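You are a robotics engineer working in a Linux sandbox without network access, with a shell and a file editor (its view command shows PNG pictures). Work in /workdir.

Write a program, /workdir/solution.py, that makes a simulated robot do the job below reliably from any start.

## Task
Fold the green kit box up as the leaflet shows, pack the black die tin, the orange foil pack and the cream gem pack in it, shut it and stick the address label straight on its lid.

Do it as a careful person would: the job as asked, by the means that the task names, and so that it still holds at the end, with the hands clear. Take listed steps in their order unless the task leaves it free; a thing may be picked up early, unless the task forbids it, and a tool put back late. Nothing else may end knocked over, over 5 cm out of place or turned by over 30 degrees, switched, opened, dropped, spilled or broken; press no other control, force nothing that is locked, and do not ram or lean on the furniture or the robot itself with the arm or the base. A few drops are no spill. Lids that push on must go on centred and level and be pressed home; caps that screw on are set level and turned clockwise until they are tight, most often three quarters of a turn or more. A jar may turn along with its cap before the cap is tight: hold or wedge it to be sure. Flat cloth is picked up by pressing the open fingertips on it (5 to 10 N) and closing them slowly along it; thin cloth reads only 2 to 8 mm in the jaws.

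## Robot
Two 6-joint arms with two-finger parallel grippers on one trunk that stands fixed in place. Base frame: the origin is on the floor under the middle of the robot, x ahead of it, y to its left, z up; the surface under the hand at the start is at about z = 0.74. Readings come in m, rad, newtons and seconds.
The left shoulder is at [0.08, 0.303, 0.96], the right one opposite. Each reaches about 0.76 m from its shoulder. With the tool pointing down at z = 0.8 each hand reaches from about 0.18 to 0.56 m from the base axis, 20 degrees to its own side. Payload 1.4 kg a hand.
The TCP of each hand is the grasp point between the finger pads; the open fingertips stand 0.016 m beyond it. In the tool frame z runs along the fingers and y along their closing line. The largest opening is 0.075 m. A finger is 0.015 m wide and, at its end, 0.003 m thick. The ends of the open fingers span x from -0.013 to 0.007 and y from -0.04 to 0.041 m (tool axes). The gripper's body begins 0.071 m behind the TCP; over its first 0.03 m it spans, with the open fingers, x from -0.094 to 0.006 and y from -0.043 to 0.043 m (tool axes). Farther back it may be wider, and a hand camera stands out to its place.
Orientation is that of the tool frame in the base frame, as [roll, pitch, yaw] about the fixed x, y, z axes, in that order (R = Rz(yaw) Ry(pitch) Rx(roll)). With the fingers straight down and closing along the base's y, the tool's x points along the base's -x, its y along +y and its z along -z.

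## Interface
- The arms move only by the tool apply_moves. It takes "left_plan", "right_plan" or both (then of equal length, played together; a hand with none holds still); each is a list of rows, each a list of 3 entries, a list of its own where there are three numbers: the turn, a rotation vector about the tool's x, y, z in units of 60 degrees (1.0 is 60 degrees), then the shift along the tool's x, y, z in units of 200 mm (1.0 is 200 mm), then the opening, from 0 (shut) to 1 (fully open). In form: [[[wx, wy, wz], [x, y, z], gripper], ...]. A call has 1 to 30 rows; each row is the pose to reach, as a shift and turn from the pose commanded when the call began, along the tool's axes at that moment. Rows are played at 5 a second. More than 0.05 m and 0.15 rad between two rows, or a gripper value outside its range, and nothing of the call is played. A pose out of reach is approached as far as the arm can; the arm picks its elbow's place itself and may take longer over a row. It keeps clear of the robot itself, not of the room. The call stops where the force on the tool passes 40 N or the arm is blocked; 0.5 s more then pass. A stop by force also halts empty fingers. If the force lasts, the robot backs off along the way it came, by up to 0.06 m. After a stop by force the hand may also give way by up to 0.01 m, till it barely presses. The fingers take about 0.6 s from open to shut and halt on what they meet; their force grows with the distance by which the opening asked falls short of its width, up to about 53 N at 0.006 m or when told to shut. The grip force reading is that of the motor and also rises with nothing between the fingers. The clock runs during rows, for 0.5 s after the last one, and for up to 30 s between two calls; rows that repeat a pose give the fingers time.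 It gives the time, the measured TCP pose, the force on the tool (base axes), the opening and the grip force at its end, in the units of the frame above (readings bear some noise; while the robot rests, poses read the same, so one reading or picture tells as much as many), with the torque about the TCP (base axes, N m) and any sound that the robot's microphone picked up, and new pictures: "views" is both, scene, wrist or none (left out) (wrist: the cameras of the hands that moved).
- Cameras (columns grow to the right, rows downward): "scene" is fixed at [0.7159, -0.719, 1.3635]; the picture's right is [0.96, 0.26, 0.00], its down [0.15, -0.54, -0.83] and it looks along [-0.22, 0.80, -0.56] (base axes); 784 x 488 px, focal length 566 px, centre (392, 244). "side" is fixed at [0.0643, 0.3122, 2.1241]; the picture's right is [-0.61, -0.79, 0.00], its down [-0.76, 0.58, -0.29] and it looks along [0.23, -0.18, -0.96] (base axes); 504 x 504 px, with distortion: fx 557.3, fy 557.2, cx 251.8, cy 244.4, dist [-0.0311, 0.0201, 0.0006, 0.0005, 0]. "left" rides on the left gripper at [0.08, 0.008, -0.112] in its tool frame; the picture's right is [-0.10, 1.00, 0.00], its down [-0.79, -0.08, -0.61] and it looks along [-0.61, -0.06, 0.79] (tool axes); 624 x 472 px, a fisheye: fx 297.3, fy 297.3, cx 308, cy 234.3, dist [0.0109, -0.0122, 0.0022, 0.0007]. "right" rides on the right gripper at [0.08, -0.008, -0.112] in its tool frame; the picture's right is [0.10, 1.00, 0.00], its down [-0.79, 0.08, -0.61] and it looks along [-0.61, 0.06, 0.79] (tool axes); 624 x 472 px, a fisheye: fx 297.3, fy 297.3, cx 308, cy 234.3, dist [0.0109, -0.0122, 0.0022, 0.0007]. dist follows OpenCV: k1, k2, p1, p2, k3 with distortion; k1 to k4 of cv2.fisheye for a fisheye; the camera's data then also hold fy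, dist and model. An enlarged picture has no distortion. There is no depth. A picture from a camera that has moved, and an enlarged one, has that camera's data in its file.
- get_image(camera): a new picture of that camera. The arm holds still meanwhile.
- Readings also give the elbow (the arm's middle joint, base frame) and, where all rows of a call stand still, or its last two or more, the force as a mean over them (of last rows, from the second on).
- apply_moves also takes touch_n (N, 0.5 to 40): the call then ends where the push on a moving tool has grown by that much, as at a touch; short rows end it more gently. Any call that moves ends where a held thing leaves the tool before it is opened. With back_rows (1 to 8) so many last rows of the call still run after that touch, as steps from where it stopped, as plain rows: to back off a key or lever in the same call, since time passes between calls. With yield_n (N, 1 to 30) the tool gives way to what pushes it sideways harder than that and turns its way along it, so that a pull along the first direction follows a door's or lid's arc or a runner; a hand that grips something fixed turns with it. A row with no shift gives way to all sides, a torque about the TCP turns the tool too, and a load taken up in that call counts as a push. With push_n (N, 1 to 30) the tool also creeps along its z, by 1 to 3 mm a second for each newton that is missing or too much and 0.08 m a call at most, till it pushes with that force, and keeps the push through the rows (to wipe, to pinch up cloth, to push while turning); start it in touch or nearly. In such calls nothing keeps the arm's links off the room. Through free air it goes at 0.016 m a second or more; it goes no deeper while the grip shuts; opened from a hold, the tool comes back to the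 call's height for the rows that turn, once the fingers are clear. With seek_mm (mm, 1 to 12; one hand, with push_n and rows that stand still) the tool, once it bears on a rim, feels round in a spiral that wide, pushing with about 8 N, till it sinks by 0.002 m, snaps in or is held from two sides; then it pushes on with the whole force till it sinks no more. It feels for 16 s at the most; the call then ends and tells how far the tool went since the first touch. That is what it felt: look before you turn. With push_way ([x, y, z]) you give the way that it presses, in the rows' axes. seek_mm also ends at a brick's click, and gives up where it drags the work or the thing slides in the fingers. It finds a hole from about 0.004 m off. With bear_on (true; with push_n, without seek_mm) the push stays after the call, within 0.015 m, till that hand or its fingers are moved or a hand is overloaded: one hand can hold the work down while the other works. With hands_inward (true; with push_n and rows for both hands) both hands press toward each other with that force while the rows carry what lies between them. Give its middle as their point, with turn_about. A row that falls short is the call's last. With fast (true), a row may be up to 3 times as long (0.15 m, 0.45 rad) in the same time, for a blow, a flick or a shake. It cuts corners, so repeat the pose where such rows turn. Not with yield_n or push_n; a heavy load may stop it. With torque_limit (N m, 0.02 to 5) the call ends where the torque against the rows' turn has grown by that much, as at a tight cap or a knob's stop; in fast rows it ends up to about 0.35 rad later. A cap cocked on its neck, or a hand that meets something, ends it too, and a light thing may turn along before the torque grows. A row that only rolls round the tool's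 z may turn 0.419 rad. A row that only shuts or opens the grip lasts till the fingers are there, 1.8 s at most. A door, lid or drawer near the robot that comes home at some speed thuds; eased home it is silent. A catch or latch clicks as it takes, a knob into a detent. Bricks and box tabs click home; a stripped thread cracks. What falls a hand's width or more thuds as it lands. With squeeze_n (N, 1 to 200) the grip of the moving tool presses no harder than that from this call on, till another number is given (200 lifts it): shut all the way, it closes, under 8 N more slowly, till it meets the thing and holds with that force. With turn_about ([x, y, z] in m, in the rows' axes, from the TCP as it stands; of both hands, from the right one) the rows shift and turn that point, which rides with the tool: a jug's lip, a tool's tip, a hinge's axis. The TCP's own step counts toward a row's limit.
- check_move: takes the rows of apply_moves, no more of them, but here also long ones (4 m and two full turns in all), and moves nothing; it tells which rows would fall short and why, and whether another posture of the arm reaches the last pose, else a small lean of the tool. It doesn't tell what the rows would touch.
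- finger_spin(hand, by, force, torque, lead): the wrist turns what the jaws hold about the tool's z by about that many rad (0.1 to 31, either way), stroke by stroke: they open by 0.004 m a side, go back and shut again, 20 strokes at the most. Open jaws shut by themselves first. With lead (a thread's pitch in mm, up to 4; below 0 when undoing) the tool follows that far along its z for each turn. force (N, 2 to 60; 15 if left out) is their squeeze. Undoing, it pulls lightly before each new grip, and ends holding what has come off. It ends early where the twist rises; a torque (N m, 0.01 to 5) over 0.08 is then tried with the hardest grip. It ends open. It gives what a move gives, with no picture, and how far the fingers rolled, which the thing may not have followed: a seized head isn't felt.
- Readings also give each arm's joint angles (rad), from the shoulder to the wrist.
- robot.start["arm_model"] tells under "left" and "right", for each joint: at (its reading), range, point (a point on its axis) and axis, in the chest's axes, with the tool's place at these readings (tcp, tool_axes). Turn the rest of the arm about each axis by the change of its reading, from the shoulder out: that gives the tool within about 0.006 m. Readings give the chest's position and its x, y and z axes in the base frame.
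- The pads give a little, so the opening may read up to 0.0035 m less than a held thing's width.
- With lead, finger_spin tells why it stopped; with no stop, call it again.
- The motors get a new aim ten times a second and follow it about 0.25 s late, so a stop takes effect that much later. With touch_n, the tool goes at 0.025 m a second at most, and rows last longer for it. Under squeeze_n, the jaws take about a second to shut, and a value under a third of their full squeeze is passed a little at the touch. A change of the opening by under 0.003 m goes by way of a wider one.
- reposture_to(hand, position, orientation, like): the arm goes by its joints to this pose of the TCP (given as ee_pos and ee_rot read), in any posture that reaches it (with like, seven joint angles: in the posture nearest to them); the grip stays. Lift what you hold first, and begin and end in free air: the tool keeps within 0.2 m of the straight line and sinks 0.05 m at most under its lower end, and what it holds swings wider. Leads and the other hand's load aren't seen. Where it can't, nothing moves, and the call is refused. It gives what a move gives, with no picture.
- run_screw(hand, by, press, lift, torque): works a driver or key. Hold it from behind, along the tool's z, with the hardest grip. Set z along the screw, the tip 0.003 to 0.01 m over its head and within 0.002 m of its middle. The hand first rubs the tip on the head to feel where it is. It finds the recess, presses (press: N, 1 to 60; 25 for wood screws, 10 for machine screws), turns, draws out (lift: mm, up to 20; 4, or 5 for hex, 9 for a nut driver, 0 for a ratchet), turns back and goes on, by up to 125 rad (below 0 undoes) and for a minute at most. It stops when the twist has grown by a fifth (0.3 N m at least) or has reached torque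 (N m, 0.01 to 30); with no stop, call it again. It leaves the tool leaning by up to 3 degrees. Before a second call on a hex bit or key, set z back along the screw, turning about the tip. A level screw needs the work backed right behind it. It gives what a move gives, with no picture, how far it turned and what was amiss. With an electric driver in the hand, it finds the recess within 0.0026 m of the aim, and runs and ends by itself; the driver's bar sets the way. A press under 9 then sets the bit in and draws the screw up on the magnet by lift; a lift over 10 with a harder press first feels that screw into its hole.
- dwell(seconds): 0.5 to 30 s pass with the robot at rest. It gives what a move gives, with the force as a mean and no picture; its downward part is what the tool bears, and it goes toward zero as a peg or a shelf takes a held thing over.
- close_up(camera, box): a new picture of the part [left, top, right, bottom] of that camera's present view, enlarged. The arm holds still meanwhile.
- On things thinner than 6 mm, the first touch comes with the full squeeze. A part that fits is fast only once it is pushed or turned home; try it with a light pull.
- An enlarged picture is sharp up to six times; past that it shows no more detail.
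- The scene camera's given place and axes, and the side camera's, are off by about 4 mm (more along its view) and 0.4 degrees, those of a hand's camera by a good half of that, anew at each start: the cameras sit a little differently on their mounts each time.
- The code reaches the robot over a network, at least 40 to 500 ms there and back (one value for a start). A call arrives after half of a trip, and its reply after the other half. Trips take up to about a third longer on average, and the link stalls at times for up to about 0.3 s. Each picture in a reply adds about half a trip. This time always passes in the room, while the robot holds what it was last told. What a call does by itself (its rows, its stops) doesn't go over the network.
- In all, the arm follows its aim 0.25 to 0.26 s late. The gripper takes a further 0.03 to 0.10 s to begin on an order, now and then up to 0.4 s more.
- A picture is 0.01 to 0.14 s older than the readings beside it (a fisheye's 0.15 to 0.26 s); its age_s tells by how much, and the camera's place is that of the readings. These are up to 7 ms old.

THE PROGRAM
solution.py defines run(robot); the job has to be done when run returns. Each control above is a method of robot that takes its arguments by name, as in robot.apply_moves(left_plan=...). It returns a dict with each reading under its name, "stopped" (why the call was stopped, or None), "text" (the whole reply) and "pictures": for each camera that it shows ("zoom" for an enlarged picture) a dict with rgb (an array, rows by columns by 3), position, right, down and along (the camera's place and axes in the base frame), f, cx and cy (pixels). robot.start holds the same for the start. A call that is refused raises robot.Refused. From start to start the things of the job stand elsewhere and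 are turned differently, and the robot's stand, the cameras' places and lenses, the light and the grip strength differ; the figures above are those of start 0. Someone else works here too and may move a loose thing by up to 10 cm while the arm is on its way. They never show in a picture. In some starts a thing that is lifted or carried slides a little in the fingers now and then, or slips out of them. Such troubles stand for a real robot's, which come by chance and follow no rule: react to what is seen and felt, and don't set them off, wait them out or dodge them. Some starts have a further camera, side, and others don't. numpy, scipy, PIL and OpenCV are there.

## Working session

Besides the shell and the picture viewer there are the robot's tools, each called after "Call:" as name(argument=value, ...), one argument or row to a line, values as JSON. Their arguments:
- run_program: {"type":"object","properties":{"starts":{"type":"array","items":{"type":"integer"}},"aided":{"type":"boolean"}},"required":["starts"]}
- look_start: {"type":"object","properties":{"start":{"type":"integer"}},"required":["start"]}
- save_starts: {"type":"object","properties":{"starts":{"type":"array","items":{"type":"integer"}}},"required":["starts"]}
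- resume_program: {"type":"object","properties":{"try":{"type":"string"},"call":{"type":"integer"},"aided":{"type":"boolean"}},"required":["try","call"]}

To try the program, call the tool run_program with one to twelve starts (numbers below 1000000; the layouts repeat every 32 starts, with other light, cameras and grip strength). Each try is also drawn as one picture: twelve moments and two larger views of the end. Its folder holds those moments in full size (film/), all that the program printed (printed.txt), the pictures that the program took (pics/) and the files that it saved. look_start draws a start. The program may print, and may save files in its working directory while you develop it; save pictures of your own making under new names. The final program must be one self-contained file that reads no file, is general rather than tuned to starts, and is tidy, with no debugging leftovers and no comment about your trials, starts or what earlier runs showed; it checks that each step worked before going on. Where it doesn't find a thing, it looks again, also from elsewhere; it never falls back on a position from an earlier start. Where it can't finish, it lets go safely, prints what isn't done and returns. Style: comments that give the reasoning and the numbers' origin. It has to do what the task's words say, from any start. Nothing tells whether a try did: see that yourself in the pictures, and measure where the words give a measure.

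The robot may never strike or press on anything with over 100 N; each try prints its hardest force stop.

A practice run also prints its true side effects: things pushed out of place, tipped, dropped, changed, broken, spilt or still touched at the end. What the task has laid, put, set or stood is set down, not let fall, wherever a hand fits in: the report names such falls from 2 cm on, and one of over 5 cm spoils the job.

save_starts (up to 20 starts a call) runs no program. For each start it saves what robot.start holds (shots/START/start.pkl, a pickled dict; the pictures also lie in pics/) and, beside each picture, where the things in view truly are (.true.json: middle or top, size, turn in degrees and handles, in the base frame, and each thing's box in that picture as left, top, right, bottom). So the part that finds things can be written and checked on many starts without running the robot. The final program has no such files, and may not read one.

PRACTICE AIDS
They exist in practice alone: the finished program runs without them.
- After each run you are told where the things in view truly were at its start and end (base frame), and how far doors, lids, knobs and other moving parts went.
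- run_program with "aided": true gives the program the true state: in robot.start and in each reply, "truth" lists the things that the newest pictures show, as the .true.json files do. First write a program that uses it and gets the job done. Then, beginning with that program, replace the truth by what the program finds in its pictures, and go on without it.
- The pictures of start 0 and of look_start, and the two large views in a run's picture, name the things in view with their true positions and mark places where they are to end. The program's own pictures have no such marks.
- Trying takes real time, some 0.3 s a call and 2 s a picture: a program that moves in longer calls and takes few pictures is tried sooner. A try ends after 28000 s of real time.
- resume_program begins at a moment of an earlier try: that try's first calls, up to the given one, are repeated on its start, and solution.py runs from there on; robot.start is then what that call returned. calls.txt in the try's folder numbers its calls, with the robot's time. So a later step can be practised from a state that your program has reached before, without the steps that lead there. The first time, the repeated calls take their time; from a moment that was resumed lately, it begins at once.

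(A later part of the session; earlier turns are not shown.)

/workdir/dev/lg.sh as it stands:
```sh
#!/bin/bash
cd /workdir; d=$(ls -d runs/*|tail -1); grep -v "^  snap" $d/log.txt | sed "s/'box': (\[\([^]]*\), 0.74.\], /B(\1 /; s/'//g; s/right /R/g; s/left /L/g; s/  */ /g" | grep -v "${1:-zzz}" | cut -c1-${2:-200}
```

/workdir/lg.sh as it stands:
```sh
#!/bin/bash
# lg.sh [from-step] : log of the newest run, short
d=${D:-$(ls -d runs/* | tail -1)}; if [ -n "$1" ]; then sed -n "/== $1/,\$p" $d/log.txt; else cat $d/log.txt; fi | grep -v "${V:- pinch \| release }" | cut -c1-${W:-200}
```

Call:
resume_program(
  try="runs/066_start0",
  call=270,
  aided=true,
)

```text
start 0: the program ran to its end; ended at 443 s after 12 calls; force stops 1, the hardest at 46 N; side effects: kit box front is still touched; kit box left side is still touched; kit box left inner is still touched; kit box left roll is still touched; picture: runs/070_start0/film.png
truly, at the start (base frame, m): green kit box middle [0.503, 0.025, 0.741], turned 60.0 degrees; black die tin middle [0.539, 0.431, 0.757], turned -96.0 degrees; green kit box inside top [0.5, 0.027, 0.743], turned 60.0 degrees; orange foil pack middle [0.446, 0.447, 0.758], turned -100.0 degrees; cream gem pack middle [0.357, 0.462, 0.757], turned -103.0 degrees; address label middle [0.499, -0.299, 0.815], turned -83.0 degrees; green kit box right lid wing middle [0.393, 0.217, 0.741], turned to 0.0 degrees (shut 90.0, open 0.0); kit goods board middle [0.446, 0.447, 0.744], turned -100.0 degrees; green kit box tuck flap middle [0.259, 0.164, 0.741], turned to -0.0 degrees (shut 90.0, open 0.0); green kit box right back ear middle [0.482, 0.178, 0.741], turned to 0.0 degrees (shut 90.0, open 0.0); green kit box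 lid middle [0.338, 0.119, 0.741], turned to 0.0 degrees (shut 90.0, open 0.0); label feeder middle [0.537, -0.294, 0.777], turned -83.0 degrees; green kit box left inner wall middle [0.4, -0.156, 0.741], turned to 0.0 degrees (shut 90.0, open 0.0); green kit box back wall middle [0.419, 0.072, 0.741], turned to -0.0 degrees (shut 90.0, open 0.0); green kit box left wall top middle [0.418, -0.124, 0.741], turned to 0.0 degrees (shut 90.0, open 0.0); green kit box right inner wall middle [0.606, 0.205, 0.741], turned to 0.0 degrees (shut 90.0, open 0.0)
truly, at the end (base frame, m): green kit box middle [0.4, 0.099, 0.742], turned -96.0 degrees; black die tin middle [0.539, 0.431, 0.757], turned -96.0 degrees; green kit box inside top [0.404, 0.098, 0.743], turned -96.0 degrees; orange foil pack middle [0.446, 0.447, 0.758], turned -100.0 degrees; cream gem pack middle [0.357, 0.462, 0.757], turned -103.0 degrees; address label middle [0.499, -0.299, 0.815], turned -83.0 degrees; green kit box left outer wall middle [0.411, 0.197, 0.776], turned to 89.7 degrees (shut 90.0, open 0.0); green kit box left inner wall middle [0.41, 0.188, 0.779], turned to 108.1 degrees (shut 90.0, open 0.0); green kit box left front ear middle [0.376, 0.197, 0.775], turned to 89.6 degrees (shut 90.0, open 0.0); green kit box left wall top middle [0.41, 0.194, 0.812], turned to 67.0 degrees (shut 90.0, open 0.0); green kit box left back ear middle [0.448, 0.19, 0.777], turned to 89.5 degrees (shut 90.0, open 0.0); green kit box front wall middle [0.339, 0.105, 0.776], turned to 89.3 degrees (shut 90.0, open 0.0); green kit box right wall top middle [0.391, 0.004, 0.811], turned to 83.6 degrees (shut 90.0, open 0.0); green kit box right inner wall middle [0.391, 0.008, 0.777], turned to 95.7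 degrees (shut 90.0, open 0.0); green kit box right outer wall middle [0.39, 0.001, 0.776], turned to 89.6 degrees (shut 90.0, open 0.0); green kit box right back ear middle [0.428, 0.001, 0.778], turned to 89.8 degrees (shut 90.0, open 0.0)
truly, parts that move: green kit box right lid wing turns from 90 (shut) to 0 (open) degrees: 0 at the start, 0 to 0 on the way, 0 at the end; green kit box tuck flap turns from 90 (shut) to 0 (open) degrees: -0 at the start, -0 to -0 on the way, -0 at the end; green kit box right back ear turns from 90 (shut) to 0 (open) degrees: 0 at the start, 0 to 89.9 on the way, 89.8 at the end; green kit box lid turns from 90 (shut) to 0 (open) degrees: 0 at the start, 0 to 0 on the way, 0 at the end; green kit box left inner wall turns from 90 (shut) to 0 (open) degrees: 0 at the start, 0 to 136.2 on the way, 108.1 at the end; green kit box back wall turns from 90 (shut) to 0 (open) degrees: -0 at the start, -0 to -0 on the way, -0 at the end; green kit box left wall top turns from 90 (shut) to 0 (open) degrees: 0 at the start, 0 to 67.3 on the way, 67 at the end; green kit box right inner wall turns from 90 (shut) to 0 (open) degrees: 0 at the start, 0 to 95.7 on the way, 95.7 at the end
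```

```bash
cd /workdir && ./lg.sh | tail -n +8
```

```text
  . 278 roll_wall L (-62,-16,25) e(-4.3,-1.7,-0.5) r1 F(-0,-3,2) w37.7
   peek Linner 136 Lwalltop 12 Louter 90 Lbackear 90 Lfrontear 90 (389,105,-92)
  . 280 squeeze_wall L (-95,-36,82) e(-0.3,-8.7,-1.6) r3 F(2,-9,15) w9.4
   peek Linner 121 Lwalltop 58 Louter 90 Lbackear 90 Lfrontear 90 (397,100,-96)
  ! 282 ['stopped in row 4 (left hand): the force on the tool passed its limit at 46 N (the readings are from after the stop); the commanded pose is now the measured one']
  STOP squeeze_wall 1349 Blocked('stopped in row 4 (left hand): the force on the tool passed its limit at 46 N (the readings are from after the stop); the commanded pose is no
  . 282 squeeze_wall L (-94,-36,72) e(-0.2,-4.1,7.4) r1 F(3,-4,7) w14.5
FAILED Blocked('stopped in row 4 (left hand): the force on the tool passed its limit at 46 N (the readings are from after the stop); the commanded pose is now the measured one') ['exp:12', 'squeeze_wa
== failed call 282 t 442
```

```bash
cd /workdir && wc -l src/*.py && cat solution.py
```

```text
  108 src/1_geo.py
  310 src/2_arm.py
  345 src/3_see.py
  334 src/4_job.py
  295 src/5_fold.py
   43 src/6_pack.py
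   93 src/7_shut.py
    2 src/9_run.py
 1530 total
import sys; sys.path[:0]=['/workdir','/workdir/dev']
from devjob import *
class D(Dev):
    def go(s,paths,**k):
        n=sys._getframe(1).f_code.co_name; k['_frame']=sys._getframe(1)
        super().go(paths,**k)
        if n in('roll_wall','squeeze_wall','seat_wall'):
            x='R' if s.right in paths else 'L'; s.peek(f'{x}outer {x}walltop {x}inner {x}front {x}back')
    def exp(s):
        side=-1; a=s.arm(side); o=s.arm(-side)
        s.go({a:[s.on_inner_wall(side,(90,5,25),42,30,2)]})
        c=s.rig.clicks; s.roll_wall(side); s.squeeze_wall(side)
        if s.rig.clicks==c: raise Unfinished('no click')
        s.park(a); s.release(o,back=60); s.park(o)
        s.angles.update({sided(side, name): 90 for name in ('front ear', 'back ear')})
        s.rest({'front wall': 88, 'back wall': 86, **side_wall(side, 90, 90, 90)})
def run(robot): drive(robot,D,['exp'],'/workdir/ck/066_start0_270.pkl')
```

```bash
cd /workdir && cat src/5_fold.py
```

```text
GRIP_Y = {1: -12, -1: -16}  # where each side wall is taken, clear of the other hand and the lid


class Folding(Survey):
    """From the flat blank to an open tray with both side walls locked."""

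    def prise(self, arm, hinge, out, length, camera, to, pitch=0, squeeze=12, down=24):
        """Lift a flat panel's edge off the table, where no fingertip gets under it.

        One fingertip stands on the crease, the other grips the free edge, and the hand rolls.
        """
        def at(roll, gap, width, z=0, force=0, shift=0):
            lean = out * (np.degrees(3 / gap) - roll) + camera * pitch
            return self.at(hinge + out * (length - gap + shift) + Z * (3 + z), lean[:2], camera, width,
                           fingertip(camera, -out, gap, min(pitch, 6)), -Z * force)

        def pressing(width, force):  # both fingertips share the force
            goal = at(0, gap, width, 0, force, 3)
            return goal.but(point=goal.point * (1, 0, 1))

        gap = min(JAWS, length + 7)
        self.go({arm: self.travel(arm, at(0, gap, gap, 14, shift=3))})
        self.go({arm: [at(0, gap, gap, shift=3), pressing(gap, down / 2), pressing(gap, down)]}, step=7)
        self.go({arm: [pressing(length - 8, down)]}, squeeze_n=squeeze)
        gap = arm.width
        self.go({arm: [at(roll, gap, length - 8, 0, down) for roll in np.linspace(0, to, int(to / 6) + 2)]})
        self.go({arm: [at(to, gap, JAWS, 0, 5), at(to, gap, JAWS, 10), at(to / 2, gap, JAWS, 70)]},
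                squeeze_n=200)

    def hold_down(self, arm, x, y):
        """Press on the floor, whose friction on the table then keeps the blank in place."""
        def at(z, force=0):
            return self.at((x, y, z), (arm.side * 21, 0), force=-Z * force)

        self.go({arm: self.travel(arm, at(16))})
        self.go({arm: [at(4), at(3, 12), at(2, 25)]}, step=6)

    def fold_over(self, arm, hinge, out, length, span, camera, start, to, leans, wedge=0, firm=0, dwell=0):
        """Get a fingertip under a prised panel and push it along its arc, far past upright.

        Leans gives the hand's lean at 0, 60 and 120 degrees.
        """
        reach = length - 15

        def at(angle, radius, z=0, extra=0, inward=0, push=1):
            along, ahead = out * cos(angle) + Z * sin(angle), Z * cos(angle) - out * sin(angle)
            behind = np.interp(angle, (0, 40, 90), (0, 4, 8))  # where the finger's side bears
            lean = [np.interp(angle, (0, 60, 120), part) for part in zip(*leans)]
            force = ahead * (push * resistance(angle - start * (start > 50), span, radius) + extra)
            return self.at(hinge + along * radius - ahead * behind + Z * (1.5 + z), lean, camera,
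                           force=force - along * inward)

        if start > 50:  # it already stands
            first = start - 20
            self.go({arm: self.travel(arm, at(first, reach))})
        else:
            first, z = 0, 2 if wedge else 1
            self.go({arm: self.travel(arm, at(0, length + 8, 15))})
            self.go({arm: [at(0, length + 6, z), at(0, length - 8, z, inward=wedge)]}, step=6)
        self.go({arm: [at(angle, np.interp(angle, (10, 55), (length - 9, reach)),
                          inward=np.interp(angle, (25, 50), (wedge, 0)))
                       for angle in np.linspace(first, to - firm, 12)[1:]]})
        if firm:
            self.go({arm: [at(to, reach, extra=firm)]}, step=4)
        self.rig.wait(dwell)  # a crease that is held bent for some seconds keeps more
        self.go({arm: [at(angle, reach, push=0) for angle in np.linspace(to - 15, 65, 4)]
                 + [at(65, reach, 55, push=0)]})

    def fold_till(self, name, least, fold, to):
        """Fold a panel over again and again, further each time, till it rests at that angle."""
        def step():
            nonlocal to
            fold(to)
            if self.angles[name] > least - 20:
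                to += np.clip(least - self.angles[name], 0, 10)

        self.until(lambda: self.angles[name] > least, step, f'the {name} does not stand', 5)

    def prise_sides(self):
        """While all else is flat and out of the way, lift the edges that are needed later."""
        for side in (1, -1):
            arm, out = self.arm(side), side * X
            wall, ear = sided(side, 'inner wall'), sided(side, 'back ear')

            def lift_wall():
                self.prise(arm, out * 174.1, out, 67.1, NEAR, 42)
                self.rest({wall: 14})

            def lift_ear():
                self.prise(arm, out * 95 + Y * 90, out, 57.4, NEAR, 36, pitch=25)
                self.rest({ear: 12})

            self.until(lambda: self.angles[wall] > 11, lift_wall, f'the {wall} is not lifted')
            self.until(lambda: self.angles[ear] > 8, lift_ear, f'the {ear} is not lifted')

    def raise_front_wall(self):
        arm, hinge = self.left, np.array([-40, -61.5, 0])

        def lift():
            self.prise(arm, hinge, NEAR, 69.4, -X, 36 if self.angles['front wall'] > 3 else 24, 10, 14, 21)
            self.rest({'front wall': 8})

        def fold(to):
            self.until(lambda: self.angles['front wall'] > 7, lift, 'the front wall is not lifted', 5)
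            self.hold_down(self.right, 55, 30)
            # From 134 degrees on its ears meet the table and bend back, which takes 10 N more.
            self.fold_over(arm, hinge, NEAR, 69.4, 190, -X, self.angles['front wall'], to,
                           ((-15, -5), (-20, -15), (-25, -15)), wedge=4, firm=10, dwell=6)
            self.rest({'front wall': 87, 'left front ear': -20, 'right front ear': -20})

        # If it leaned out further, its ears would stand too high for the side walls to roll over.
        self.fold_till('front wall', 84, fold, 159)

    def turn_in_ears(self):
        """An ear under 84 degrees hangs over its side wall and keeps that from coming up."""
        for turn_in, name, sides, to in ((self.turn_front_ear, 'front ear', (-1, 1), 156),
                                         (self.turn_back_ear, 'back ear', (1, -1), 162)):
            for side in sides:
                self.fold_till(sided(side, name), 84, lambda angle: turn_in(side, angle), to)

    def turn_front_ear(self, side, to):
        """The wall is soft from its folding, so the other hand holds it upright."""
        arm, holder = self.arm(side), self.arm(-side)
        upright = min(self.angles['front wall'], 89)
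        slope, wall = upright - 90, self.panel('front wall', {'front wall': upright})
        start = self.angles[sided(side, 'front ear')]

        def at(angle, push=1, clear=0):
            along, ahead = side * X * cos(angle) + Z * sin(angle), Z * cos(angle) - side * X * sin(angle)
            behind = clear + np.interp(angle, (0, 60, 90, 160), (20, 14, 5, 8))
            return self.at(carry(wall, (side * 95, -103.5, 1.5) + along * 43 - ahead * behind),
                           (side * np.interp(angle, (0, 90), (10, 22)), slope),
                           force=wall[:3, :3] @ ahead * push * resistance(angle - start, 63, 43))

        self.pinch(holder, self.at(carry(wall, (-side * 62, -103.5, 1.5)), (-side * 30, slope), -side * X))
        self.go({arm: self.travel(arm, at(start, 0, 8))})
        self.go({arm: [at(angle) for angle in np.linspace(start, to, 14)]})
        self.go({arm: [at(angle, 0) for angle in np.linspace(to - 15, 70, 4)] + [at(70, 0, 110)]})
        self.release(holder)
        self.rest({sided(side, 'front ear'): 87})

    def turn_back_ear(self, side, to):
        """Done before the back wall goes up: the standing ears are then its handles."""
        ear = sided(side, 'back ear')
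        self.hold_down(self.arm(-side), -side * 42, 28)
        self.fold_over(self.arm(side), side * X * 95 + Y * 90, side * X, 57.4, 63, NEAR, self.angles[ear], to,
                       [(side * lean, 0) for lean in (42, 35, 25)], dwell=3)
        self.rest({ear: 87})

    def raise_back_wall(self):
        """Turn the wall by its ears, with the hand turning as the wall does.

        Past 45 degrees of lean a hand's camera meets the front wall, so the hands take turns.
        The left one keeps its hold, since this crease cannot be folded over.
        """
        def at(arm, angle, lag, ear=90, ahead=0, down=0):
            wall, up = self.panel('back wall', {'back wall': angle}), 28 if arm is self.right else 32
            spot = carry(wall, (arm.side * (95 + up * cos(ear)), 94, 1.5 + up * sin(ear)))
            return self.at(spot, (0, max(-45, lag - angle)),
                           force=unit(np.cross(X, spot - Y * 61.5)) * ahead - Z * down)

        def take(arm, most, height):
            angle, ear = self.angles['back wall'], self.angles[sided(arm.side, 'back ear')]
            lag = next((lag for lag in np.arange(most, most - 24, -2)
                        if arm.reaches(at(arm, angle, lag), at(arm, angle, lag).backed(35))), most - 24)
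            self.pinch(arm, at(arm, angle, lag, (ear + 90) / 2), 38, height)
            return lag

        def turn(arm, lag, start, to):
            # The pads alone would slip round, so a push along the arc does part of the turning.
            self.go({arm: [at(arm, angle, lag, 90, 2, np.interp(angle, (50, 85), (1, 7)))
                           for angle in np.linspace(start, to, 8)]})

        if self.angles['back wall'] < 30:
            self.hold_down(self.left, -30, -20)
            turn(self.right, take(self.right, self.angles['back wall'] + 6, 110), self.angles['back wall'], 45)
            self.park(self.left)
            self.look({'back wall': 42, 'left back ear': 80})
        lag = take(self.left, 43, 140)
        if self.right.goal.force.any():
            self.release(self.right, back=60)
            self.go({self.right: [self.at((140, -10, 120), (10, -35)), self.at((220, -30, 110), (10, -20))]})
        start, to = self.angles['back wall'], 88
        for _ in range(4):
            turn(self.left, lag, start, to)
            self.angles['left back ear'] = 90
            self.look({'back wall': 88})
            if 85.5 < self.angles['back wall'] < 90.5:
                return
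            start, to = to, to + np.clip(88 - self.angles['back wall'], -8, 12)

    def hold_front(self, arm, down=10, x=45, up=46, lean=44):
        """Pinch the front wall, set it upright and press the box on the table."""
        def at(angle, force=0):
            spot = carry(self.panel('front wall', {'front wall': angle}), (arm.side * x, -61.5 - up, 1.5))
            return self.at(spot, (arm.side * lean, angle - 90), arm.side * X, force=-Z * force)

        self.pinch(arm, at(self.angles['front wall']))
        self.go({arm: [at(90, down / 2), at(90, down)]})
        self.look({'front wall': 90})

    def on_inner_wall(self, side, angles, far, lean, force, outside=None):
        """The inner fingertip pushes the inner wall; the outer one, if at all, stands at that x."""
        wall = self.panel(sided(side, 'inner wall'), side_wall(side, *angles))
        spot = carry(wall, (side * (174.1 + far), GRIP_Y[side], -1.2))
        width = min(JAWS, (outside - side * spot[0]) / cos(lean)) if outside else 0
        return self.at(spot, (side * lean, -24), NEAR, width, fingertip(NEAR, -side * X, width, 6), wall[:3, 2] * force)

    def lift_wall(self, side, lean=32):
        """Stand a side wall up: the shut fingers' back carries its prised edge, then goes behind it."""
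        arm, bent = self.arm(side), self.angles[sided(side, 'inner wall')]

        def edge(angles, depth, lean, inward=0, force=0, shift=0, pitch=10):
            wall = self.panel(sided(side, 'inner wall'), side_wall(side, *angles))
            spot = carry(wall, (side * 241.2, GRIP_Y[side], 0)) + shift
            contact = (0, fingertip(NEAR, -side * X, 0)[1] * (2.5 + depth / 7), TIP[2] - depth)
            return self.at(spot, (side * lean, -pitch), NEAR, 0, contact, wall[:3, 2] * force - side * X * inward)

        outer, top = (self.angles[sided(side, name)] for name in ('outer wall', 'wall top'))
        start, press = (outer, top, bent), np.interp(lean, (12, 32), (4.5, 3))
        depth = min(20, (67 * sin(outer + top + bent) + 76 * sin(outer) - 3) / cos(lean))
        self.go({arm: self.travel(arm, edge(start, depth, lean, shift=side * X * 9 + Z * 8))})
        self.go({arm: [edge(start, depth, lean, shift=side * X * 7), edge(start, depth, lean, press)]}, step=6)
        self.go({arm: [edge((max(outer, a), 3, bent + more), max(depth, deep), lean + (32 - lean) * part, press * hard, 1.5,
                            pitch=10 + 8 * part)
                       for a, more, deep, part, hard in ((5, 3, 0, 0, 1), (13, 5, 15, 0.2, 0.9),
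                                                         (24, 5, 20, 0.6, 0.6), (36, 5, 24, 1, 0.3))]
                 + [self.on_inner_wall(side, (a, 3, bent + 5), far, lean, 2)
                    for a, far, lean in ((52, 46, 32), (65, 42, 32), (78, 42, 30), (90, 42, 30))]})
        self.look(side_wall(side, 88, 4, bent + 4))

    def roll_wall(self, side):
        """Roll the inner wall over the ears, till the double wall lies between the open jaws."""
        for part in ([((90, 8, 32), 43, 30, 2, 108), ((90, 10, 50), 44, 30, 3.5, 108), ((90, 12, 63), 45, 30, 3.5, 107)],
                     [((90, 15, 75), 48, 25, 3.5, 102), ((90, 20, 85), 50, 18, 3.5, 100)],
                     [((90, 30, 90), 53, 10, 3.5, 99.5), ((90, 35, 100), 57, 3, 3.5, 99.5)],
                     [((90, 40, 110), 60, 0, 3.5, 99.5)]):
            self.go({self.arm(side): [self.on_inner_wall(side, *state) for state in part]})

    def squeeze_wall(self, side):
        """Shut the jaws low on the double wall, 10 mm thick, and press its tabs into their slots.

        Pitched by 42 degrees, the hand bears on the wall's top with its palm.
        """
        def at(z, width, force=0):
            return self.at((side * (99.5 - max(width, 9) / 2), -36, 72 + z), (0, -42), NEAR, width, PALM, -Z * force)

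        arm, clicks = self.arm(side), self.rig.clicks
        self.go({arm: [at(16, 34), at(12, 22), at(10, 13), at(10, 9)]}, rest=2, squeeze_n=200)
        for width in (7, 3):
            self.go({arm: [at(4, 12), at(1, 12, 8), at(0, 12, 18)]}, step=4)
            self.go({arm: [at(0, width, 18)]}, rest=2)
            self.go({arm: [at(0, 15, 18)]}, rest=2)
            if self.rig.clicks >= clicks + 2:
                break
        self.release(arm, 26, 100)

    def seat_wall(self, side):
        def at(z, force=0):
            return self.at((side * 90, -8, z), (0, -8), side * X, force=-Z * force)

        arm = self.arm(side)
        self.go({arm: [self.over(arm.goal, 95), at(95), at(79)]})
        for force in (12, 22):
            self.go({arm: [at(73, force / 4), at(72, force)]}, step=4)
        self.go({arm: [at(100)]})

    def lock_wall(self, side, lean=32):
        arm, outer = self.arm(side), sided(side, 'outer wall')
        for _ in range(3):
            self.lift_wall(side, lean)
            if self.angles[outer] > 70:
                break
            self.park(arm)
            self.look(side_wall(side, 5, 0, 15))
        else:
            raise Unfinished(f'the {outer} does not come up')
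        self.roll_wall(side)
        self.squeeze_wall(side)
        self.park(arm)
        self.release(self.arm(-side), back=60)
        self.park(self.arm(-side))
        self.seat_wall(side)
        self.angles.update({sided(side, name): 90 for name in ('front ear', 'back ear')})
        self.rest({'front wall': 88, 'back wall': 86, **side_wall(side, 90, 90, 90)})

    def lock_right(self):
        self.raise_back_wall()
        self.lock_wall(1)

    def lock_left(self):
        self.hold_front(self.right)
        self.lock_wall(-1, 14)
```

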